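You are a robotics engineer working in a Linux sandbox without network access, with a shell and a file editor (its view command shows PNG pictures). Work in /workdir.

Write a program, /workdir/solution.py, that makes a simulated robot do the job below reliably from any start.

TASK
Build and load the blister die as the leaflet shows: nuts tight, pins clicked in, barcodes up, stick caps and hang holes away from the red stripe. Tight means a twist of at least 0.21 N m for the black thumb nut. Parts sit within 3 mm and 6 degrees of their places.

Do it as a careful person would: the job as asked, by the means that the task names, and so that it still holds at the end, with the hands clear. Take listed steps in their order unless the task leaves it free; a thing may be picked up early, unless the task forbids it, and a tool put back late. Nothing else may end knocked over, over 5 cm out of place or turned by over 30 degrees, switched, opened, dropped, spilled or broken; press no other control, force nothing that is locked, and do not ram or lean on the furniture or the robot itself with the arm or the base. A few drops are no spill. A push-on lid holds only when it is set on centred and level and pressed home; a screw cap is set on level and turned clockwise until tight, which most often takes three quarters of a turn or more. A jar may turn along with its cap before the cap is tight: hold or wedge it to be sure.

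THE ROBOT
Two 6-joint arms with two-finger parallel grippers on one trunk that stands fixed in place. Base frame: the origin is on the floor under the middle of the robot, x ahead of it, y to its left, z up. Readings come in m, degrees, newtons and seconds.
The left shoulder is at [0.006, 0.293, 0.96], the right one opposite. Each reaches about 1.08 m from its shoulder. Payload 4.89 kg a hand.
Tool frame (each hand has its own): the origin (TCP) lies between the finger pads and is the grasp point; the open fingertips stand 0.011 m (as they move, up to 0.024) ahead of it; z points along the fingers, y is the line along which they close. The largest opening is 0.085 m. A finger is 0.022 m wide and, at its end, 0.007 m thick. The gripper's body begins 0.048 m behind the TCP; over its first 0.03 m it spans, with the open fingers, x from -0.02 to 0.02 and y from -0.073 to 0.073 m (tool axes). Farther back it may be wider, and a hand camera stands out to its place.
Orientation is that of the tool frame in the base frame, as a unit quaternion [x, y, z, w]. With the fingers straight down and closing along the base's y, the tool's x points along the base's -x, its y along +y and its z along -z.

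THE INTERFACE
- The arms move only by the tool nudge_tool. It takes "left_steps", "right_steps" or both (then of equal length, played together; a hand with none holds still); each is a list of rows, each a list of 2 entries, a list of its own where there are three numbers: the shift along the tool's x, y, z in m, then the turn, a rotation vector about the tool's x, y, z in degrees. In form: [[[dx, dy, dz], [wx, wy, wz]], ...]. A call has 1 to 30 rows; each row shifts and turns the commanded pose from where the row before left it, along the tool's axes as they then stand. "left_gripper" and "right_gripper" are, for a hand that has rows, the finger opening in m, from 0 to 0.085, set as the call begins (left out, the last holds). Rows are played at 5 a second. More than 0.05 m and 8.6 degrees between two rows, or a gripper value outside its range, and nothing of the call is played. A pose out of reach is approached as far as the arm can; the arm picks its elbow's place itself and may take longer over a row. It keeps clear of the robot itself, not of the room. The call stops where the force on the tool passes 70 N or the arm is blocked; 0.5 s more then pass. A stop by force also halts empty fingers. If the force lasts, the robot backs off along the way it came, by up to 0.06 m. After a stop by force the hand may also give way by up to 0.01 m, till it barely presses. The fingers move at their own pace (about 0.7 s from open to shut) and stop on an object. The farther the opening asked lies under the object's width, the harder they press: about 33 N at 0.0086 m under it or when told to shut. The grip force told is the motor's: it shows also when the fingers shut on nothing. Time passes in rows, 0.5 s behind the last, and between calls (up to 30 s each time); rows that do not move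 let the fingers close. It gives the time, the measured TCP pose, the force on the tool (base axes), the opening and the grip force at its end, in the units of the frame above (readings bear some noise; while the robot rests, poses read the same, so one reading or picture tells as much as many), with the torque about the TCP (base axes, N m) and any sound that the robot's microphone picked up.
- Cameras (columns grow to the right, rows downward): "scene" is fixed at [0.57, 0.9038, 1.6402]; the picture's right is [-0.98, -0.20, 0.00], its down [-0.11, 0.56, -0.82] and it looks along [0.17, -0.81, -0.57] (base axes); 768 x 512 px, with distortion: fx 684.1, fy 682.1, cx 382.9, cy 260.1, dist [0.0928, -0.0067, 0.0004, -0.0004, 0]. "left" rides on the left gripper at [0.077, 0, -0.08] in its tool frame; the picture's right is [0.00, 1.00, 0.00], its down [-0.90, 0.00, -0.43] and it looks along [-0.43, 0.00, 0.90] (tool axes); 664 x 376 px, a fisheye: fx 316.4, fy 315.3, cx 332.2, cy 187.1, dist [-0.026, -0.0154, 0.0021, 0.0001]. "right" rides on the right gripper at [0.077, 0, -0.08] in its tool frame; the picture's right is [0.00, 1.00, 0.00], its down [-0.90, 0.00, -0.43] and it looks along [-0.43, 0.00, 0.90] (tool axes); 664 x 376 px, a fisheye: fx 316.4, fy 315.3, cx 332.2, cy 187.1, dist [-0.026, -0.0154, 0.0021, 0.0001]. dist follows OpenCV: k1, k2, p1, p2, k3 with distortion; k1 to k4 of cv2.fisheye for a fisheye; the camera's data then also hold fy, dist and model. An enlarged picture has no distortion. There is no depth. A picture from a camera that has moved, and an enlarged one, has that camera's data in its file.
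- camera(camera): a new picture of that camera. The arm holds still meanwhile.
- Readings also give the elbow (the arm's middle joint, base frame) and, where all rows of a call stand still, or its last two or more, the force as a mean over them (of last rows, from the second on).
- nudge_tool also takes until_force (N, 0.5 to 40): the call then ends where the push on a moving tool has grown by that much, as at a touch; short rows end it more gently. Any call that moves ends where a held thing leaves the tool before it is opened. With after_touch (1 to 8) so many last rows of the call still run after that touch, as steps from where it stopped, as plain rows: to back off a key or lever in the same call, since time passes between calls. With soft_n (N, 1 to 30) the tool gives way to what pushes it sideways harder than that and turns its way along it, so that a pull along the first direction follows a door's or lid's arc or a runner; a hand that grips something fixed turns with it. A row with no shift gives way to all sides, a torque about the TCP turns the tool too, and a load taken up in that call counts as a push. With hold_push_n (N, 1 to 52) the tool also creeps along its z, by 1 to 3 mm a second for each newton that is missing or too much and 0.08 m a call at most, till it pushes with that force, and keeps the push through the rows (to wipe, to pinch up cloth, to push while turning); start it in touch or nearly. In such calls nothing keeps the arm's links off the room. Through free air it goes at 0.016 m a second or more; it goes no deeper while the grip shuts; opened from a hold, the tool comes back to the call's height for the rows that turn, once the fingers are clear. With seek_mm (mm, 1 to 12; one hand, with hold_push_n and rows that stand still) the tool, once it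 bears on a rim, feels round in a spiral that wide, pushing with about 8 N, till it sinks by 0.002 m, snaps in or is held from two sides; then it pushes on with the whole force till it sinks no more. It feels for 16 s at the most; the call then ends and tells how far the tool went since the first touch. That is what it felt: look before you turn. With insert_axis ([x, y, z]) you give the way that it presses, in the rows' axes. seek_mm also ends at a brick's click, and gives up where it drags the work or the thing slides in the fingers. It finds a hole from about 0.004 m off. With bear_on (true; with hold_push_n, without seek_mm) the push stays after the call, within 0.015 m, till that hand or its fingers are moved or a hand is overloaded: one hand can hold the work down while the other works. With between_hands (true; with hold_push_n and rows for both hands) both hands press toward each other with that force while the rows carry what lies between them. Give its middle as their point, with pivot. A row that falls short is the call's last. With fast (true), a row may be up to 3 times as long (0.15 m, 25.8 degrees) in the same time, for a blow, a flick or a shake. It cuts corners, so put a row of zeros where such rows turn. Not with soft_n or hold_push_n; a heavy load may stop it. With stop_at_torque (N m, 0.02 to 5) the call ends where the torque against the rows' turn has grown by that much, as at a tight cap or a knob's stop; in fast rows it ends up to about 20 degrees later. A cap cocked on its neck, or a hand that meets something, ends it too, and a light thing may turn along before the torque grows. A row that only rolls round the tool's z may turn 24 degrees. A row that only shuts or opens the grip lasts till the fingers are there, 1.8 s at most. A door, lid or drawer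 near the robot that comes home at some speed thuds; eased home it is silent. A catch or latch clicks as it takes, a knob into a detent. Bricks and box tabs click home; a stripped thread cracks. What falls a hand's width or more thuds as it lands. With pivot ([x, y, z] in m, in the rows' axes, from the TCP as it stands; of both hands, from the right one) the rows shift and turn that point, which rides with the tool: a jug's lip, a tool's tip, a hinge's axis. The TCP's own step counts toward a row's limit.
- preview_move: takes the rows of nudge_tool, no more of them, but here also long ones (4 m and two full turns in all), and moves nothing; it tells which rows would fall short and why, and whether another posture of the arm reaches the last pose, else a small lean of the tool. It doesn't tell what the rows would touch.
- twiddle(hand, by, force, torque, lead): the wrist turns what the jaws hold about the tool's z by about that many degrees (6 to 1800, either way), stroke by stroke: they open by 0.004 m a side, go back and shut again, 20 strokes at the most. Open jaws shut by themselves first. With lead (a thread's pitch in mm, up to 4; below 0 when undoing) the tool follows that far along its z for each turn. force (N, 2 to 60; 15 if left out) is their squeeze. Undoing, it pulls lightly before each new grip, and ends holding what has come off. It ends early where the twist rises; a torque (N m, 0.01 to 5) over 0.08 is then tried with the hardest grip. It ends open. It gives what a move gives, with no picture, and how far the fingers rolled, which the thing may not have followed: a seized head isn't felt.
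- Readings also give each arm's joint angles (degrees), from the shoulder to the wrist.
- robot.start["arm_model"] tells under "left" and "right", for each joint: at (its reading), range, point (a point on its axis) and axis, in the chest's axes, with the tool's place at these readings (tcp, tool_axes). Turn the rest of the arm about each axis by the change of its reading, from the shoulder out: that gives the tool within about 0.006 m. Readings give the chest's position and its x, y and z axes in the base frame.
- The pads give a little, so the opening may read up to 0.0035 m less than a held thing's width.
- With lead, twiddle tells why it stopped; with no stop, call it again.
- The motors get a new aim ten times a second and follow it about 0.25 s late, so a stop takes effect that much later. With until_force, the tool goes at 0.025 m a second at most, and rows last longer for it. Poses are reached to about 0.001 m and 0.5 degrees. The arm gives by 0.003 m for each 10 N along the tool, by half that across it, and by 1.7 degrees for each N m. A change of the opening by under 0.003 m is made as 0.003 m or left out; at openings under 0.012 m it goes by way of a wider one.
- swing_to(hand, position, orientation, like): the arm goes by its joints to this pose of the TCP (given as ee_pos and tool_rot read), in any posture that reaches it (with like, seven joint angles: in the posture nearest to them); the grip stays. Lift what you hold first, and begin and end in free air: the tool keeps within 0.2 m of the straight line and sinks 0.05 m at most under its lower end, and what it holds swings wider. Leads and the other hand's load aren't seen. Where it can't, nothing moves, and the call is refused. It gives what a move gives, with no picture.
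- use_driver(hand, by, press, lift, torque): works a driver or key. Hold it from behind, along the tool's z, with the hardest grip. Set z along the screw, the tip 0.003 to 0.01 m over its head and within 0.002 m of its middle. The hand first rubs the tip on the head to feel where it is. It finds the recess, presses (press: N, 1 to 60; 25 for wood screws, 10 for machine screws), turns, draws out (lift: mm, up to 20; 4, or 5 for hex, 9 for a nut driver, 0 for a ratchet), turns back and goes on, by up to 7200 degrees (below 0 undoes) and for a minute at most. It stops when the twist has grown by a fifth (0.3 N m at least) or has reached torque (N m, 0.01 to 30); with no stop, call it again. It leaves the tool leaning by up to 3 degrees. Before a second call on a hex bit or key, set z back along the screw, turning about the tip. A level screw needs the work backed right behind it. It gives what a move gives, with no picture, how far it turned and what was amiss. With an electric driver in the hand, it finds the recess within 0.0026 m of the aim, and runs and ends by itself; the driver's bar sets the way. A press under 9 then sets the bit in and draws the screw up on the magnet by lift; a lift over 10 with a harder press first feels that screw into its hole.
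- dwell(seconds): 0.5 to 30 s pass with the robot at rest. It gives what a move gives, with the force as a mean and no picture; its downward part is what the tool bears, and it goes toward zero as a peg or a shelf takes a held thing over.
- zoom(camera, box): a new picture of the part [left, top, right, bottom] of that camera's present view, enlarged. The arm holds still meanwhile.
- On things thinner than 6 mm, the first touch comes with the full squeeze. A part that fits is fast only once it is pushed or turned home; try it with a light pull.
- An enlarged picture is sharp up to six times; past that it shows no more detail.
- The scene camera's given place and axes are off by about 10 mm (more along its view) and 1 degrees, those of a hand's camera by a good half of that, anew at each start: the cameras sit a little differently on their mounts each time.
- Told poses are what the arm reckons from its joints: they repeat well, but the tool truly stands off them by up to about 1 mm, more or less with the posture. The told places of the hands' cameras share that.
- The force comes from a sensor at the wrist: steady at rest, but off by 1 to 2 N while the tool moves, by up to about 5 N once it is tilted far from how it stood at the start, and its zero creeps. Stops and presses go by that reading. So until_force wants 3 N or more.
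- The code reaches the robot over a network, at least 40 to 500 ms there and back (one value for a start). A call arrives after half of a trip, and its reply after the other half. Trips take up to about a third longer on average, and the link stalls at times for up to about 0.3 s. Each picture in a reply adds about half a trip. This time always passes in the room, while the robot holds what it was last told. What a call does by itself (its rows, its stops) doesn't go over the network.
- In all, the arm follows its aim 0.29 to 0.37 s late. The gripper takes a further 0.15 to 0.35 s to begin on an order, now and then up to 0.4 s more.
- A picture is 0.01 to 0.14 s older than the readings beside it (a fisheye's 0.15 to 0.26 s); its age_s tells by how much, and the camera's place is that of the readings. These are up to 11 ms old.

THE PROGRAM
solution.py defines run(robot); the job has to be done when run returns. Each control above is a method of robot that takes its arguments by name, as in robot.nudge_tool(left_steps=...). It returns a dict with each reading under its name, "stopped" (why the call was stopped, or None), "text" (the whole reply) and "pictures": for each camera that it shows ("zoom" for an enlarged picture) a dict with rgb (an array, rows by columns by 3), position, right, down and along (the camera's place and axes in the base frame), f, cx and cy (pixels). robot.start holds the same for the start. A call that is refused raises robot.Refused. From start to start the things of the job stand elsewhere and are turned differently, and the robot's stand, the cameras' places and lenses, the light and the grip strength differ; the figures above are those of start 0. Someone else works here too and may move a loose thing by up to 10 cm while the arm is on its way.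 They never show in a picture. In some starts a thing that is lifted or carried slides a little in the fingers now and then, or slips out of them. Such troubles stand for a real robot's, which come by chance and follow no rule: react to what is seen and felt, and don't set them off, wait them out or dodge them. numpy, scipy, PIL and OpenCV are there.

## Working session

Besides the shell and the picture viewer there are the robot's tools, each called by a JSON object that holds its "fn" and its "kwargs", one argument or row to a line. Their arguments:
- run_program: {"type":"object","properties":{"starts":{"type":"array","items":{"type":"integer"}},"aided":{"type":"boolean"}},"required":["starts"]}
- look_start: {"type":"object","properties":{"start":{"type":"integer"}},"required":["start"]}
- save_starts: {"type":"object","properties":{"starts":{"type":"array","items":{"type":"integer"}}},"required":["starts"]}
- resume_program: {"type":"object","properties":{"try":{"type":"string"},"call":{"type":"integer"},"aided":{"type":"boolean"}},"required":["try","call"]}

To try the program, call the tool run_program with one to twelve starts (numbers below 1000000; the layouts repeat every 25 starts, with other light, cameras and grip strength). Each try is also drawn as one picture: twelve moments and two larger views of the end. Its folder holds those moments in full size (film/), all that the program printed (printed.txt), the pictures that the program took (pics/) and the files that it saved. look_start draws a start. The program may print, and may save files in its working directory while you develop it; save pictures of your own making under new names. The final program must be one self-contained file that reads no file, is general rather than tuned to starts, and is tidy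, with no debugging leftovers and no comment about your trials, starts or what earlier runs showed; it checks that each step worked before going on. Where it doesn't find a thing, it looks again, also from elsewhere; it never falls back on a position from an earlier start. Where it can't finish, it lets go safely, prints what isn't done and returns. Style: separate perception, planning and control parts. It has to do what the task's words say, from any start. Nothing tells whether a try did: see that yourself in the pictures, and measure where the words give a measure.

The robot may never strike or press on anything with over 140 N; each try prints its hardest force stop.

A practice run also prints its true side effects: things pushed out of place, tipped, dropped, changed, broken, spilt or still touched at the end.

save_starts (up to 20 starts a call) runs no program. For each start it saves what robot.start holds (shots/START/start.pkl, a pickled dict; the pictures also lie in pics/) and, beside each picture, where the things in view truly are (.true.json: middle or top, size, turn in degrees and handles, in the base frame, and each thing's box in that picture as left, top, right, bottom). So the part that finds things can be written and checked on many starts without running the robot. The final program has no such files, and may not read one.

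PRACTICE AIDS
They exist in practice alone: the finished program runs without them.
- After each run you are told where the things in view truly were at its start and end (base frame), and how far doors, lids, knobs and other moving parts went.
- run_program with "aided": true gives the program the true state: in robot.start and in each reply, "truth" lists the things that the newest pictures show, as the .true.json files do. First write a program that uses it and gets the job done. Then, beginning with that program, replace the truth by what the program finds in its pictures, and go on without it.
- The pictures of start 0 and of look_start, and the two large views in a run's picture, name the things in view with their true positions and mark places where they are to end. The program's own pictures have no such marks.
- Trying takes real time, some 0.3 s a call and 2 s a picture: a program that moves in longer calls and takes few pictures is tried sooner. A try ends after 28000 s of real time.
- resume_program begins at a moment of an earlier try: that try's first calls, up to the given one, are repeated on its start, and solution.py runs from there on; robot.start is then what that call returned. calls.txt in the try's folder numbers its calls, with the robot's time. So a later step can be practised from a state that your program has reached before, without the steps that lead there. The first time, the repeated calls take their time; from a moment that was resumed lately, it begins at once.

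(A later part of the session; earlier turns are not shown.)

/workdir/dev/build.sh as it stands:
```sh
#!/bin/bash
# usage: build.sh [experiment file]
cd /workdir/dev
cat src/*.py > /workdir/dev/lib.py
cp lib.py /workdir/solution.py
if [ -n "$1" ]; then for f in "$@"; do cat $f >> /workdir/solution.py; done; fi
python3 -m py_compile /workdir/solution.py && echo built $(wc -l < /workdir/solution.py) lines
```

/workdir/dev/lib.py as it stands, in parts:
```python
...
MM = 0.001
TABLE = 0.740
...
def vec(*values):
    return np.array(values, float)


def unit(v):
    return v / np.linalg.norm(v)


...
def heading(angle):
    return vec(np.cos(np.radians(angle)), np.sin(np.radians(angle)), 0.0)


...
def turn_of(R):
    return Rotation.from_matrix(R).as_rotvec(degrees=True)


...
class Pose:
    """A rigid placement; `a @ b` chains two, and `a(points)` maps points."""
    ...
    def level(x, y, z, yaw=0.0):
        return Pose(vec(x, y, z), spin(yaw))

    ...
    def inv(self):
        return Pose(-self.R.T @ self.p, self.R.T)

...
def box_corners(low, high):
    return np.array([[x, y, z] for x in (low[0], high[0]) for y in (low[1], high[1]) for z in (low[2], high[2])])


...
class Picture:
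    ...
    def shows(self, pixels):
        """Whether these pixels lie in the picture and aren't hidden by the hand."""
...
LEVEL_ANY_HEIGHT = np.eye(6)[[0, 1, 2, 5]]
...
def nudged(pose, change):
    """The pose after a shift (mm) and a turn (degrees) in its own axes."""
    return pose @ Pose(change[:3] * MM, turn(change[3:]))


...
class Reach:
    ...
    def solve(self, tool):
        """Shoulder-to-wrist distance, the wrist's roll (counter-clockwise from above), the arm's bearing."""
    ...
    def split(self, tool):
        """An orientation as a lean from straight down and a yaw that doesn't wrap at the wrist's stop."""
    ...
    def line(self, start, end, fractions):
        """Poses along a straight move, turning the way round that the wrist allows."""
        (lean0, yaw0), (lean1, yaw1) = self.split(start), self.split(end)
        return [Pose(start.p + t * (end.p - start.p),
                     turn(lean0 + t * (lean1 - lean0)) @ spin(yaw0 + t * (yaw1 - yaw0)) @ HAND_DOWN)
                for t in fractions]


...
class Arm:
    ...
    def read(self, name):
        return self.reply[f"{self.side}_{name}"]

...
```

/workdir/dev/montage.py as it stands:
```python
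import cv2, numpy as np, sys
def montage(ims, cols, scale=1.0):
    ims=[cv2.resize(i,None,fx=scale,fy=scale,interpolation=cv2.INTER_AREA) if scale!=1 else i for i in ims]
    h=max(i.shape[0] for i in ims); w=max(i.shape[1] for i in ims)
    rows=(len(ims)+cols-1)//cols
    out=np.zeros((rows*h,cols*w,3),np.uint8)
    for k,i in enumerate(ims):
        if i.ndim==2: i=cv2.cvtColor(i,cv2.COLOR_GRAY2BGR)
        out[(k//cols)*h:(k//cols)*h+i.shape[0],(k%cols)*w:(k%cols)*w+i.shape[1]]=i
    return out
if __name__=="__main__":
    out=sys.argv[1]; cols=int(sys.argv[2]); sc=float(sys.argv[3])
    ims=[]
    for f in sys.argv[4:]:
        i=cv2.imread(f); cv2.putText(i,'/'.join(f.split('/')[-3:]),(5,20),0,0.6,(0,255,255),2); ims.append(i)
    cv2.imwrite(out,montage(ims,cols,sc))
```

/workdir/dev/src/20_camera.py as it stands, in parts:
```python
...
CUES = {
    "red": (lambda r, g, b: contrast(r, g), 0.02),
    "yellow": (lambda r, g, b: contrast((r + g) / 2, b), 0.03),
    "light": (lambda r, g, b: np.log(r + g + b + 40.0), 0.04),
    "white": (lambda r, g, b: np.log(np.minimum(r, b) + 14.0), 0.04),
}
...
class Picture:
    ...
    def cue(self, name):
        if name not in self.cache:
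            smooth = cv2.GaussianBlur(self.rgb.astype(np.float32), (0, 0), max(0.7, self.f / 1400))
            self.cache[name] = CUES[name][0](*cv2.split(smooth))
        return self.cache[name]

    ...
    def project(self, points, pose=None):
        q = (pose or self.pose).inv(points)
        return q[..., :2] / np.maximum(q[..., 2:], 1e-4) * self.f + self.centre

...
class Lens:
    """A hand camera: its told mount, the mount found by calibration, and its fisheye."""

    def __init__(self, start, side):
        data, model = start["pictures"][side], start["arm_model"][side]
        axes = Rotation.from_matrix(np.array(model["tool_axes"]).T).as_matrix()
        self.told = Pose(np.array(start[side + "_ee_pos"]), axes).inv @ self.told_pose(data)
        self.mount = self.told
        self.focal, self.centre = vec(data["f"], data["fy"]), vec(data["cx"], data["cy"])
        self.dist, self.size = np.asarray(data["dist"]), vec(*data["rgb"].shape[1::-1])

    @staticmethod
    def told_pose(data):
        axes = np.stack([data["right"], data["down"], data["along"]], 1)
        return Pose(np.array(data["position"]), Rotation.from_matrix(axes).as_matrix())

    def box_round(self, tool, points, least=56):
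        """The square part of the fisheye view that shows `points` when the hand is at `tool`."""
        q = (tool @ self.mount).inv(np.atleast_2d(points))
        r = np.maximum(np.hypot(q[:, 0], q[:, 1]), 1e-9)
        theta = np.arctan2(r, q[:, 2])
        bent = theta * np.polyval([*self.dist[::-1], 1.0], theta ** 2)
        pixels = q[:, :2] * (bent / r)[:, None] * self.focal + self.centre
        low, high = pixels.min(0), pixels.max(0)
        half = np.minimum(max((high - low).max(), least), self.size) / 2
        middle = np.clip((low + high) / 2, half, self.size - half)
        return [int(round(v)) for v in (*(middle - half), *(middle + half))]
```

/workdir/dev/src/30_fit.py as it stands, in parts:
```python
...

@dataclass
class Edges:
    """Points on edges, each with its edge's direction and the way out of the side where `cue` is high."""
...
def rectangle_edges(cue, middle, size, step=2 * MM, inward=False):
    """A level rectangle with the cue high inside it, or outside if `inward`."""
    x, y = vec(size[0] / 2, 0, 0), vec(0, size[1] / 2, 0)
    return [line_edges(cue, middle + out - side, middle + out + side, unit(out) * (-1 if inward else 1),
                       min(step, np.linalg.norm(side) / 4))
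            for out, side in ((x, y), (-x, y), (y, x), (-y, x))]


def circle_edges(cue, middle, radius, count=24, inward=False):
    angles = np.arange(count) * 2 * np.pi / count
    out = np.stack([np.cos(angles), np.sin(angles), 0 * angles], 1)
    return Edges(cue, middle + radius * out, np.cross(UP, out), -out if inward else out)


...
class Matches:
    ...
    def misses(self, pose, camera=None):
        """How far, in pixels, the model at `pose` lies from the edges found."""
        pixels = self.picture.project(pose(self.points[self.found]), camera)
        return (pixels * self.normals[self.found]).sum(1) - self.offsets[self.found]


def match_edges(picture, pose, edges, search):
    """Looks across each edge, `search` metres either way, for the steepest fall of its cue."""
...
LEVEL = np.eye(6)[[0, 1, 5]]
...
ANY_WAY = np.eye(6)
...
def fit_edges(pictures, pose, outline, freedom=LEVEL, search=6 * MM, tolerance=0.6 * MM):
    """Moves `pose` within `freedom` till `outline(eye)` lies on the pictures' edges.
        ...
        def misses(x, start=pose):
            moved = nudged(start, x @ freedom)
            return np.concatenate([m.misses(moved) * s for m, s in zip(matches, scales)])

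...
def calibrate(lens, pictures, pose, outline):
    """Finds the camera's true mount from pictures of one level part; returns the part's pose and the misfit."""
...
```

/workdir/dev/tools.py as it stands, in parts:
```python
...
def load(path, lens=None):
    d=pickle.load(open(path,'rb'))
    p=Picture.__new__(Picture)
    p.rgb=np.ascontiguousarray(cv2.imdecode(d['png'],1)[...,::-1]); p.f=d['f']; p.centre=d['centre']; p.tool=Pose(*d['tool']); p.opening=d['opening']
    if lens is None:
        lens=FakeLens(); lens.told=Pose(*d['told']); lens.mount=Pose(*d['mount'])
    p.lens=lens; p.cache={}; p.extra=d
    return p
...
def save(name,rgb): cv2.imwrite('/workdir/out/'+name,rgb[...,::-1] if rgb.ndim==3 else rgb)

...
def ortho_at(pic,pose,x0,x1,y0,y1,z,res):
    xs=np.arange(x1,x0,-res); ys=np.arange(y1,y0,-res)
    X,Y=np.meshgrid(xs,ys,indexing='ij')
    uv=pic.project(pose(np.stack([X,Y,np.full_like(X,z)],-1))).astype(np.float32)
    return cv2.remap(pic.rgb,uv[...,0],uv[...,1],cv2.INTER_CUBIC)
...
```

```bash
cd /workdir; python3 - <<'E'
import re
p='dev/src/20_camera.py'; s=open(p).read()
s=s.replace('''            smooth = cv2.GaussianBlur(self.rgb.astype(np.float32), (0, 0), max(0.7, self.f / 1400))
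            self.cache[name] = CUES[name][0](*cv2.split(smooth))
''','''            smooth = cv2.GaussianBlur(self.rgb * self.lens.gains, (0, 0), max(0.7, self.f / 1400))
            self.cache[name] = CUES[name][0](*cv2.split(smooth))
''')
s=s.replace('''    """A hand camera: its told mount, the mount found by calibration, and its fisheye."""
''','''    """A hand camera: its told mount, the mount found by calibration, its colour cast and its fisheye."""
    MAT_COLOUR = vec(0.755, 1.0, 0.80)
''')
s=s.replace('''        self.mount = self.told
''','''        self.mount, self.gains = self.told, np.ones(3, np.float32)
''')
s=s.replace('''    def box_round(''','''    def balance(self, picture):
        """Takes the colour cast from a picture that mostly shows the green mat."""
        colours = cv2.blur(picture.rgb, (5, 5))[60:420:4, 40:-40:4].reshape(-1, 3) + 1.0
        ratios = colours / colours[:, 1:2]
        greener = ratios[ratios[:, 0] <= np.median(ratios[:, 0])]
        self.gains = (self.MAT_COLOUR / np.median(greener, 0)).astype(np.float32)

    def box_round(''')
open(p,'w').write(s)
p='dev/src/30_fit.py'; s=open(p).read()
s=s.replace('''@dataclass
class Matches:''','''def silhouette(cue, corners, eye, step=2 * MM, inward=False):
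    """The outline of the convex solid with these corners, as seen from `eye`."""
    middle = corners.mean(0)
    view = unit(middle - eye)
    across = np.linalg.svd(view[None])[2][1:]
    flat = (corners - eye) @ across.T / ((corners - eye) @ view)[:, None]
    ring = corners[cv2.convexHull(flat.astype(np.float32), returnPoints=False)[:, 0]]
    sides = np.roll(ring, -1, 0) - ring
    ends = np.cumsum(np.linalg.norm(np.cross(sides, view), axis=1))
    places = np.arange(step / 2, ends[-1], step)
    side = np.searchsorted(ends, places)
    points = ring[side] + sides[side] * (1 - (ends[side] - places) / np.diff(ends, prepend=0)[side])[:, None]
    along = sides[side] / np.linalg.norm(sides[side], axis=1, keepdims=True)
    outward = np.cross(along, view)
    outward *= np.sign(((points - middle) * outward).sum(1, keepdims=True))
    return Edges(cue, points, along, -outward if inward else outward)


def turned_corners(profile, axis=0, count=32):
    """Corners of a solid of revolution about the x or z axis; `profile` lists (place, radius) in mm."""
    angles = np.arange(count) * 2 * np.pi / count
    rings = [np.stack([np.full(count, place), r * np.cos(angles), r * np.sin(angles)], 1) for place, r in profile]
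    return np.roll(np.concatenate(rings), axis, 1) * MM


@dataclass
class Matches:''')
open(p,'w').write(s)
E
cat > dev/src/35_parts.py <<'E'

# ----------------------------------------------------------------------------
# Perception: what the parts look like
#
# A part's x axis is the one that points away from the red stripe in the finished die. Flat parts have their
# origin in the middle of the top face, round ones on their axis. A pin's x axis runs from shank to tip.
# ----------------------------------------------------------------------------

def mm(*values):
    return vec(*values) * MM


PLATE_TOP = TABLE + 12 * MM
BOARD_TOP = 34 * MM
STUDS = [mm(0, -104, 0), mm(0, 104, 0)]
NESTS = [mm(0, -35.75, 0), mm(0, 35.75, 0)]
PIN_HOLES = [mm(81.5, -35.75, 0), mm(81.5, 35.75, 0), mm(45, 0, 0),
             mm(-45, -71.5, 0), mm(-45, 0, 0), mm(-45, 71.5, 0)]
RACK_HOLES = [mm(-156, y, 0) for y in range(-90, 91, 36)]

PIN_HEAD = turned_corners([(0, 6), (12.5, 6), (19, 3.3)])
PIN_SHANK = turned_corners([(-8, 1.8), (-6.5, 2.75), (0, 2.75)])
NUT_BODY = turned_corners([(-16, 14), (0, 14)], axis=2)
STICK_BODY = turned_corners([(-52.5, 12), (52.5, 12)])


def die_outline(eye):
    return (rectangle_edges("red", mm(-78.2, 0, 0), mm(6, 119))
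            + rectangle_edges("red", mm(5.5, 0, 0), mm(179, 234), 5 * MM)
            + [silhouette("red", box_corners(mm(-176, -109, -12), mm(-136, 109, 0)), eye, 5 * MM)]
            + [circle_edges("light", hole, 3.3 * MM, 12, inward=True) for hole in RACK_HOLES])


def board_outline(eye):
    edges = rectangle_edges("red", mm(-79, 0, 0), mm(6, 119), 4 * MM)
    for nest in NESTS:
        edges += rectangle_edges("red", nest, mm(134, 50), 4 * MM)
    edges += [circle_edges("light", hole, 4.4 * MM, 16, inward=True) for hole in STUDS]
    return edges + [circle_edges("light", hole, 2.9 * MM, 8, inward=True) for hole in PIN_HOLES]


def riser_outline(eye):
    return ([silhouette("red", box_corners(mm(-75, -12, -24), mm(75, 12, 0)), eye, 3 * MM)]
            + [circle_edges("light", mm(x, 0, 0), 4.4 * MM, 16, inward=True) for x in (-56, 0, 56)])


def nut_outline(eye):
    return [circle_edges("yellow", mm(0, 0, 0), 6.3 * MM, 32), silhouette("red", NUT_BODY, eye, 3 * MM)]


def pin_outline(eye):
    return [silhouette("yellow", PIN_HEAD, eye, 1 * MM), silhouette("red", PIN_SHANK, eye, 1.5 * MM)]


def blister_outline(eye):
    return rectangle_edges("white", mm(0, 0, 0), mm(134, 50), 3 * MM)


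def stick_outline(eye):
    return [silhouette("red", STICK_BODY, eye, 2 * MM)]


def card_outline(eye):
    return rectangle_edges("white", mm(0, 0, 0), mm(150, 58), 3 * MM)
E
cat >> dev/tools.py <<'E'
def sheet(name,ims,cols,scale=1):
    ims=[cv2.resize(i,None,fx=scale,fy=scale,interpolation=cv2.INTER_AREA) for i in ims]
    h,w=ims[0].shape[:2]; ims=[cv2.resize(i,(w,h)) for i in ims]
    while len(ims)%cols: ims.append(ims[0]*0)
    save(name,np.vstack([np.hstack(ims[i:i+cols]) for i in range(0,len(ims),cols)]))
def lens_of(path):
    d=pickle.load(open(path,'rb')); L=Lens.__new__(Lens); L.told=Pose(*d['told']); L.mount=Pose(*d['mount']); L.gains=np.ones(3,np.float32)
    L.balance(load(path,L)); return L
def files(pattern): return sorted(glob.glob(pattern),key=lambda f:[int(x) for x in re.findall(r'\d+',f)])
def residuals(pics_poses,outline,width=1.5*MM):
    """per edge group: list of (model point, outward, signed residual mm (found edge further outward = +))"""
    out={}
    for p,pose in pics_poses:
        for k,e in enumerate(outline(pose.inv(p.pose.p))):
            for sel in np.array_split(np.arange(len(e.points)),1):
                m=match_edges(p,pose,[e],width)
                if not m.found.any(): continue
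                pts=m.points[m.found]; idx=[np.argmin(np.linalg.norm(e.points-q,axis=1)) for q in pts]
                o=e.outward[idx]; o=o/np.linalg.norm(o,axis=1,keepdims=True)
                gain=((p.project(pose(pts+1e-4*o))-p.project(pose(pts)))*m.normals[m.found]).sum(1)/0.1
                out.setdefault(k,[]).append(np.c_[pts*1000,o,-m.misses(pose)/gain])
    return {k:np.vstack(v) for k,v in out.items()}
E
sed -i 's/lens=FakeLens(); lens.told/lens=FakeLens(); lens.gains=np.ones(3,np.float32); lens.told/' dev/tools.py
dev/build.sh; cat > dev/cal1.py <<'E'
from tools import *
import time
def calib(s,side,run='010'):
    d=f'/workdir/runs/{run}_start{s}/'
    L=lens_of(d+('sr5.pk' if side=='r' else 'sl2.pk')); ps=[load(f,L) for f in files(d+f'c{side}*.pk')]
    B,yaw=ps[0].extra['B'],ps[0].extra['yaw']; pose=Pose.level(*(B+0.0382*heading(yaw)),yaw)
    pose,mis=calibrate(L,ps,pose,die_outline)
    return L,ps,pose,mis
if __name__=='__main__':
    allp=[]
    for s in range(25,31):
        for side in 'rl':
            t=time.time(); L,ps,pose,mis=calib(s,side); ch=L.told.inv@L.mount
            print(s,side,len(ps),(pose.p*1000).round(1),round(pose.yaw,2),'mis %.2f'%mis,(ch.p*1000).round(1),turn_of(ch.R).round(2),'%.1fs'%(time.time()-t), [ (pose.inv(fit_edges([p],pose,die_outline,LEVEL,2*MM)[0].p)[:2]*1000).round(1).tolist() for p in ps])
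            if side=='r': allp+=[(p,fit_edges([p],pose,die_outline,ANY_WAY,2*MM)[0]) for p in ps]
    R=residuals(allp,die_outline,2*MM)
    for k,r in R.items():
        if k==8:
            for nm,sel in (('+x',r[:,3]>.7),('-x',r[:,3]<-.7),('+y',r[:,4]>.7),('-y',r[:,4]<-.7)):
                for top in (1,0):
                    q=r[sel&((r[:,2]>-1)==top)]; print(k,nm,top,len(q),np.percentile(q[:,6],[25,50,75]).round(2))
        elif k>8:
            A=np.c_[r[:,3:5],np.ones(len(r))]; print(k,len(r),np.linalg.lstsq(A,r[:,6],rcond=None)[0].round(2))
        else: print(k,len(r),r[0,3:5],np.percentile(r[:,6],[25,50,75]).round(2))
E
cd dev; python3 cal1.py
```

```text
built 595 lines
25 r 7 [ 855.6 -200.6  752. ] 0.18 mis 1.10 [ 0.2 -1.6  8.3] [-0.13 -0.31 -0.2 ] 0.7s [[0.0, 0.0], [0.1, 0.1], [-0.1, -0.8], [-0.0, 0.3], [0.0, 0.1], [-0.0, 0.4], [-0.0, 0.7]]
25 l 7 [ 792.2 -228.2  752. ] -130.0 mis inf [0. 0. 0.] [0. 0. 0.] 0.6s [[-1.7, -1.3], [0.2, -0.5], [2.6, -4.3], [3.2, 0.7], [-0.0, -0.4], [-1.5, -0.3], [0.9, 0.1]]
26 r 7 [ 855.4 -199.2  752. ] -0.0 mis 1.15 [-3.3  9.2  0.6] [-0.09  0.1   0.43] 0.7s [[0.1, -0.0], [0.0, 0.2], [-0.2, -0.7], [-0.1, -0.2], [0.1, 0.3], [0.0, 0.4], [-0.1, 0.4]]
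26 l 7 [ 826.7 -162.8  752. ] 60.0 mis inf [0. 0. 0.] [0. 0. 0.] 0.6s [[-0.8, 1.9], [1.1, -2.2], [0.8, -2.2], [1.5, -3.2], [-0.0, 3.1], [-1.1, 3.7], [2.6, 3.2]]
27 r 7 [ 806.4 -249.6  752. ] 0.12 mis 1.17 [4.4 0.3 2.3] [ 0.05  0.22 -0.2 ] 0.7s [[-0.1, -0.2], [0.0, -0.2], [0.0, -0.1], [-0.0, 0.2], [0.1, 0.1], [-0.0, 0.9], [0.2, 0.2]]
27 l 7 [ 785.6 -291.6  752. ] -62.0 mis inf [0. 0. 0.] [0. 0. 0.] 0.7s [[-0.6, -0.1], [-0.2, -0.3], [0.0, -1.7], [1.1, -2.3], [0.3, 4.7], [-1.9, 1.7], [-0.4, 3.2]]
28 r 7 [ 856.4 -201.   752. ] -0.36 mis 1.45 [2.2 3.2 2.9] [-0.15  0.25  0.31] 0.8s [[-0.0, -0.0], [-0.0, 0.0], [0.0, -0.5], [0.0, -0.1], [-0.0, 0.0], [0.1, 0.8], [-0.0, 0.7]]
28 l 7 [ 779.9 -225.5  752. ] -151.0 mis inf [0. 0. 0.] [0. 0. 0.] 0.6s [[-0.1, 1.2], [-1.5, 2.5], [3.1, 1.2], [3.7, -0.3], [1.3, -0.6], [-1.4, 2.1], [0.0, 0.0]]
29 r 7 [ 805.  -250.9  752. ] -0.2 mis 1.24 [-0.8  7.4 -3.5] [-0.07  0.14  0.75] 0.7s [[0.2, -0.2], [-0.1, 0.2], [-0.0, -0.2], [0.0, -0.2], [0.1, -0.4], [0.1, 0.5], [-0.1, 0.6]]
29 l 7 [ 773.1 -288.1  752. ] -72.0 mis inf [0. 0. 0.] [0. 0. 0.] 0.6s [[-3.3, -2.7], [-1.1, -2.0], [-1.3, -4.6], [-0.9, -5.4], [0.2, -0.0], [-0.6, 2.5], [-2.1, 0.6]]
30 r 7 [ 805.8 -249.6  752. ] -0.03 mis 1.16 [ 4.7 -5.8  6.3] [-0.16 -0.27 -0.06] 0.8s [[-0.2, -0.2], [0.2, -0.4], [0.1, -1.3], [0.0, 0.1], [-0.1, 0.2], [0.0, 0.3], [0.1, 0.4]]
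30 l 7 [ 733.1 -264.7  752. ] -163.0 mis inf [0. 0. 0.] [0. 0. 0.] 0.5s [[-2.5, 2.0], [0.5, -1.6], [-2.0, -2.8], [0.6, -2.2], [-0.4, -2.5], [-0.8, -2.3], [2.6, -0.7]]
0 2478 [1. 0.] [0.05 0.14 0.27]
1 2478 [-1. -0.] [0.   0.08 0.21]
2 336 [0. 1.] [-0.14  0.18  0.36]
3 336 [-0. -1.] [-0.18  0.13  0.26]
4 1657 [1. 0.] [-0.39 -0.11  0.  ]
5 1908 [-1. -0.] [-2.63  0.11  1.11]
6 1153 [0. 1.] [0.02 0.15 0.37]
7 1045 [-0. -1.] [0.12 0.37 0.62]
8 +x 1 258 [-0.05  0.02  0.15]
8 +x 0 1473 [-0.79 -0.29  0.06]
8 -x 1 1544 [-0.14 -0.06  0.  ]
8 -x 0 3 [0.79 1.03 1.15]
8 +y 1 231 [0.15 0.51 0.75]
8 +y 0 32 [-1.3 -0.9 -0.2]
8 -y 1 297 [0.02 0.58 1.05]
8 -y 0 39 [-1.14 -0.73  0.09]
9 419 [-0.04  0.19  0.15]
10 430 [-0.05  0.21  0.13]
11 502 [-0.06  0.07  0.17]
12 504 [-0.1  -0.05  0.18]
13 504 [-0.12 -0.16  0.24]
14 393 [-0.08 -0.2   0.21]
```

```bash
cd /workdir/dev; python3 - <<'E'
from cal1 import *
L,ps,pose,mis=calib(27,'r')
ims=[]
for k in (0,2,4,6):
    p=ps[k]; o=ortho_at(p,pose,-0.19,0.11,-0.15,0.15,0,0.0004)
    for e in die_outline(vec(0,0,10)):
        for q in e.points: cv2.circle(o,(int((0.15-q[1])/0.0004*16),int((0.11-q[0])/0.0004*16)),12,(0,255,255),-1,cv2.LINE_AA,4)
    ims.append(o)
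sheet('a.png',ims,2)
E
```

```text
(no output)
```

View /workdir/out/a.png

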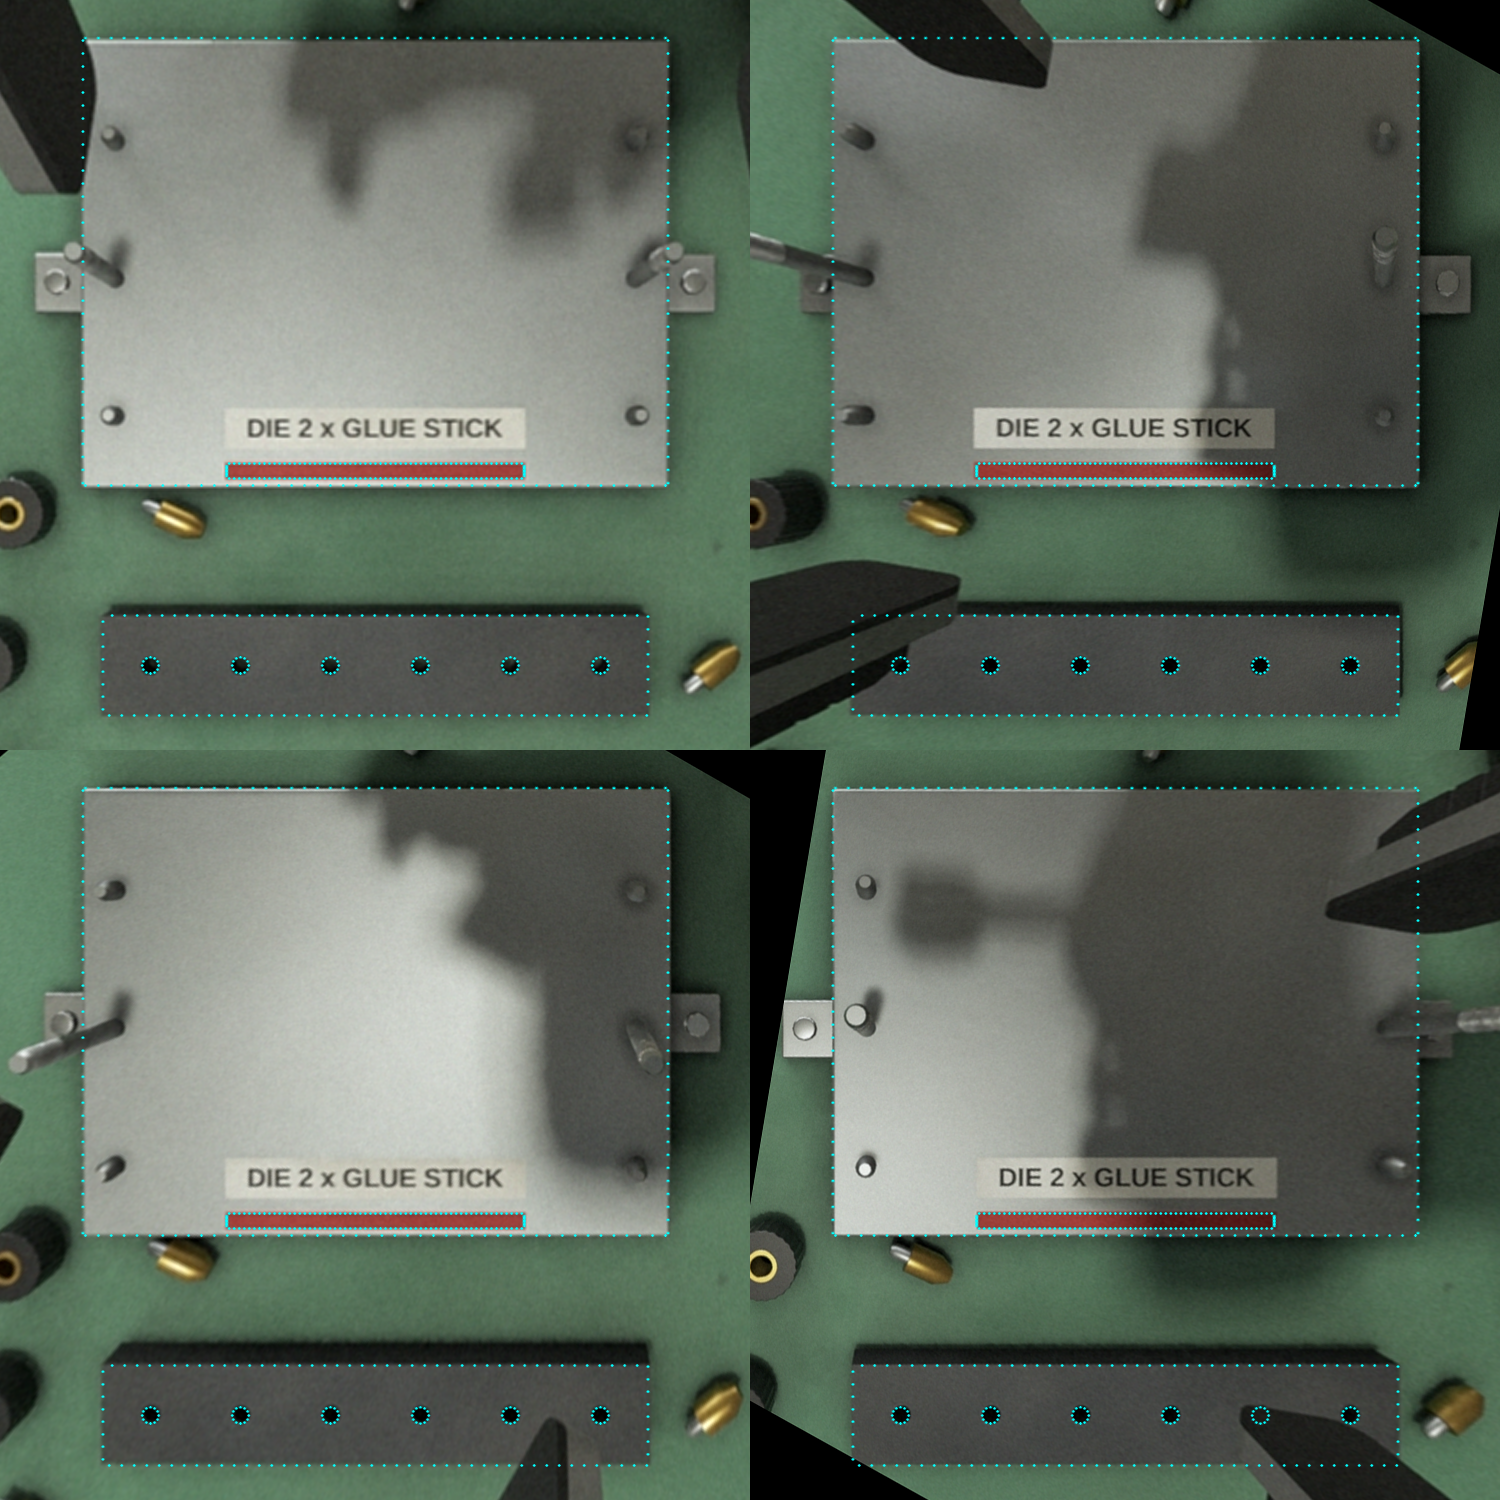

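```bash
cd /workdir/dev; cat > ba.py <<'E'
from tools import *
def joint(sets,outline_of,params,iters=3,width=1.5*MM,freeze_mount=False,verbose=True):
    """sets: list of dict(L,ps,pose). outline_of(params)->outline fn with a fixed number of points. Fits params + per-set mount and pose."""
    names=list(params)
    for it in range(iters):
        blocks=[]
        for S in sets:
            obs=[]
            for p in S['ps']:
                eye=S['pose'].inv(p.pose.p); E=outline_of(params)(eye)
                Es=[outline_of({**params,n:params[n]+0.01})(eye) for n in names]
                for k,e in enumerate(E):
                    m=match_edges(p,S['pose'],[e],width)
                    if not m.found.any(): continue
                    idx=np.argmin(np.linalg.norm(m.points[:,None]-e.points[None],axis=2),1)
                    D=np.stack([(x[k].points[idx]-e.points[idx])/0.01 if len(x[k].points)==len(e.points) else 0*e.points[idx] for x in Es],-1)
                    obs.append((m,D))
            def f(x,g,S=S,obs=obs):
                mount=nudged(S['L'].mount,x[:6]*(0 if freeze_mount else 1)); pose=nudged(S['pose'],x[6:]@LEVEL_ANY_HEIGHT)
                return np.concatenate([replace(m,points=m.points+D@g).misses(pose,m.picture.tool@mount) for m,D in obs])
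            r=f(np.zeros(10),np.zeros(len(names)))
            Jx=np.stack([(f(0.01*e,np.zeros(len(names)))-r)/0.01 for e in np.eye(10)],1); Jg=np.stack([(f(np.zeros(10),0.01*e)-r)/0.01 for e in np.eye(len(names))],1)
            blocks.append((r,Jx,Jg))
        n=len(names); x=np.zeros(10*len(sets)+n)
        for sc in (2,1,0.6,0.5,0.5):
            H=np.eye(len(x))*1e-2; b=H@x; res=[]
            for i,(r,Jx,Jg) in enumerate(blocks):
                ix=np.r_[10*i:10*i+10,len(x)-n:len(x)]; J=np.c_[Jx,Jg]; now=r+J@x[ix]; W=J/(1+(now/sc)**2)[:,None]**2
                H[np.ix_(ix,ix)]+=W.T@J; b[ix]+=W.T@now; res.append(now)
                H[10*i+8,10*i+8]+=20; b[10*i+8]+=20*(x[10*i+8]+(sets[i]['pose'].p[2]-sets[i].setdefault('z0',sets[i]['pose'].p[2]))*1000)
            x=x-np.linalg.solve(H,b)
        for i,S in enumerate(sets):
            if not freeze_mount: S['L'].mount=nudged(S['L'].mount,x[10*i:10*i+6])
            S['pose']=nudged(S['pose'],x[10*i+6:10*i+10]@LEVEL_ANY_HEIGHT)
        params={k:params[k]+d for k,d in zip(names,x[-n:])}
        if verbose: print('p80 %.2f'%np.percentile(np.abs(np.concatenate(res)),80),{k:round(float(v),2) for k,v in params.items()})
    return params
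E
cat > cal2.py <<'E'
from ba import *
from cal1 import calib
def model(q):
    def outline(eye):
        def ln(a,b,o,n,cue='red'): 
            t=np.linspace(0.03,0.97,n)[:,None]; a,b=mm(*a),mm(*b); return Edges(cue,a+t*(b-a),np.tile(unit(b-a),(n,1)),np.tile(vec(*o),(n,1)))
        x0,x1,h,z=-78-q['sw']/2,-78+q['sw']/2,q['sl']/2,q['sz']
        E=[ln((x0,-h,z),(x0,h,z),(-1,0,0),40),ln((x1,-h,z),(x1,h,z),(1,0,0),40),ln((x0+1,h,z),(x1-1,h,z),(0,1,0),6),ln((x0+1,-h,z),(x1-1,-h,z),(0,-1,0),6)]
        w,f=q['pw']/2,q['pf']
        E+=[ln((f,-w,0),(f,w,0),(1,0,0),40),ln((-84,w,0),(f,w,0),(0,1,0),30),ln((-84,-w,0),(f,-w,0),(0,-1,0),30)]
        E+=[circle_edges('light',mm(q['rx'],(i-2.5)*36+q['ry'],q['rz']),q['rr']*MM,12,inward=True) for i in range(6)]
        if eye[0]>-0.176: E+=[ln((q['rn'],-109,q['rz']),(q['rn'],109,q['rz']),(-1,0,0),40)]
        return E
    return outline
sets=[]
for s in range(25,31):
    L,ps,pose,mis=calib(s,'r'); sets.append(dict(L=L,ps=ps,pose=pose,s=s))
q=joint(sets,model,dict(sw=6,sl=119,sz=0,pw=234,pf=95,rx=-156,ry=0,rz=0,rr=3.3,rn=-176),4)
for S in sets:
    ch=S['L'].told.inv@S['L'].mount; pose=S['pose']
    print(S['s'],(pose.p*1000).round(1),round(pose.yaw,2),(ch.p*1000).round(1),turn_of(ch.R).round(2),[ (pose.inv(fit_edges([p],pose,model(q),LEVEL,2*MM)[0].p)[:2]*1000).round(1).tolist() for p in S['ps']])
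E
python3 cal2.py
```

```text
p80 0.46 {'sw': 6.39, 'sl': 119.41, 'sz': 1.07, 'pw': 236.05, 'pf': 95.23, 'rx': -156.03, 'ry': 0.03, 'rz': 0.64, 'rr': 3.25, 'rn': -175.95}
p80 0.45 {'sw': 6.41, 'sl': 119.45, 'sz': 1.08, 'pw': 236.09, 'pf': 95.23, 'rx': -156.05, 'ry': 0.03, 'rz': 0.63, 'rr': 3.24, 'rn': -175.96}
p80 0.46 {'sw': 6.41, 'sl': 119.46, 'sz': 1.08, 'pw': 236.1, 'pf': 95.23, 'rx': -156.06, 'ry': 0.03, 'rz': 0.63, 'rr': 3.24, 'rn': -175.97}
p80 0.45 {'sw': 6.41, 'sl': 119.46, 'sz': 1.08, 'pw': 236.1, 'pf': 95.23, 'rx': -156.06, 'ry': 0.03, 'rz': 0.62, 'rr': 3.23, 'rn': -175.97}
25 [ 855.5 -200.7  751.8] 0.25 [-0.  -1.   7.7] [-0.05 -0.27 -0.29] [[0.0, -0.1], [0.0, 0.1], [-0.0, -0.1], [-0.1, 0.2], [0.1, -0.0], [-0.0, -0.1], [-0.0, 0.1]]
26 [ 855.3 -199.2  751.7] 0.08 [-3.6  9.5 -0. ] [-0.07  0.17  0.33] [[0.2, -0.1], [-0.1, 0.2], [-0.1, -0.0], [-0.1, 0.1], [0.2, 0.2], [0.1, 0.1], [-0.1, -0.1]]
27 [ 806.4 -249.5  751.9] 0.26 [4.2 1.1 1.7] [ 0.13  0.25 -0.35] [[0.1, 0.2], [-0.1, -0.3], [0.0, 0.2], [0.0, -0.1], [0.1, -0.2], [-0.1, -0.1], [0.0, -0.6]]
28 [ 856.2 -200.8  751.8] -0.08 [2.  3.8 2. ] [-0.11  0.3  -0.  ] [[0.2, -0.1], [-0.0, -0.1], [-0.1, 0.1], [0.0, -0.1], [0.2, -0.0], [0.2, -0.1], [-0.0, 0.0]]
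29 [ 805.  -250.7  751.6] 0.05 [-0.9  7.4 -4.1] [-0.09  0.18  0.51] [[0.4, -0.1], [-0.2, 0.3], [-0.0, 0.2], [-0.0, -0.1], [0.1, -0.1], [0.0, 0.1], [-0.1, -0.0]]
30 [ 805.8 -249.9  752.3] -0.12 [ 4.7 -4.9  5.4] [-0.04 -0.27 -0.03] [[-0.2, -0.1], [0.0, 0.2], [0.1, -0.2], [-0.1, 0.2], [0.0, 0.0], [-0.1, -0.0], [0.1, -0.1]]
```

```bash
cd /workdir/dev; cat >> cal2.py <<'E'
pickle.dump([(S['s'],S['L'].mount.p,S['L'].mount.R,S['pose'].p,S['pose'].R) for S in sets],open('/workdir/out/cal010.pk','wb'))
def avg(x,y,z,half=0.008,res=0.00005):
    acc=[]
    for S in sets:
        for p in S['ps']:
            q=p.project(S['pose'](mm(x,y,z)))
            if not p.shows(q[None])[0]: continue
            o=ortho_at(p,S['pose'],x*MM-half,x*MM+half,y*MM-half,y*MM+half,z*MM,res).astype(np.float32).mean(2)[:319,:319]
            g=np.hypot(*np.gradient(cv2.GaussianBlur(np.log(o+10),(0,0),2))); acc.append(g/g.mean())
    a=np.mean(acc,0); a=np.clip(a/np.percentile(a,99.5)*255,0,255).astype(np.uint8); a=cv2.cvtColor(a,cv2.COLOR_GRAY2RGB)
    for r in (3,4): cv2.circle(a,(160,160),r*20,(255,0,0),1)
    cv2.line(a,(150,160),(170,160),(255,0,0)); cv2.line(a,(160,150),(160,170),(255,0,0)); return a
sheet('a.png',[avg(0,y,z) for y in (104,-104) for z in (43.6,44.6,45.6,0.6)]+[avg(x,y,z) for z in (8.6,0.6) for x in (56,-56) for y in (104,-104)],4)
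E
python3 cal2.py >/dev/null
```

```text
(no output)
```

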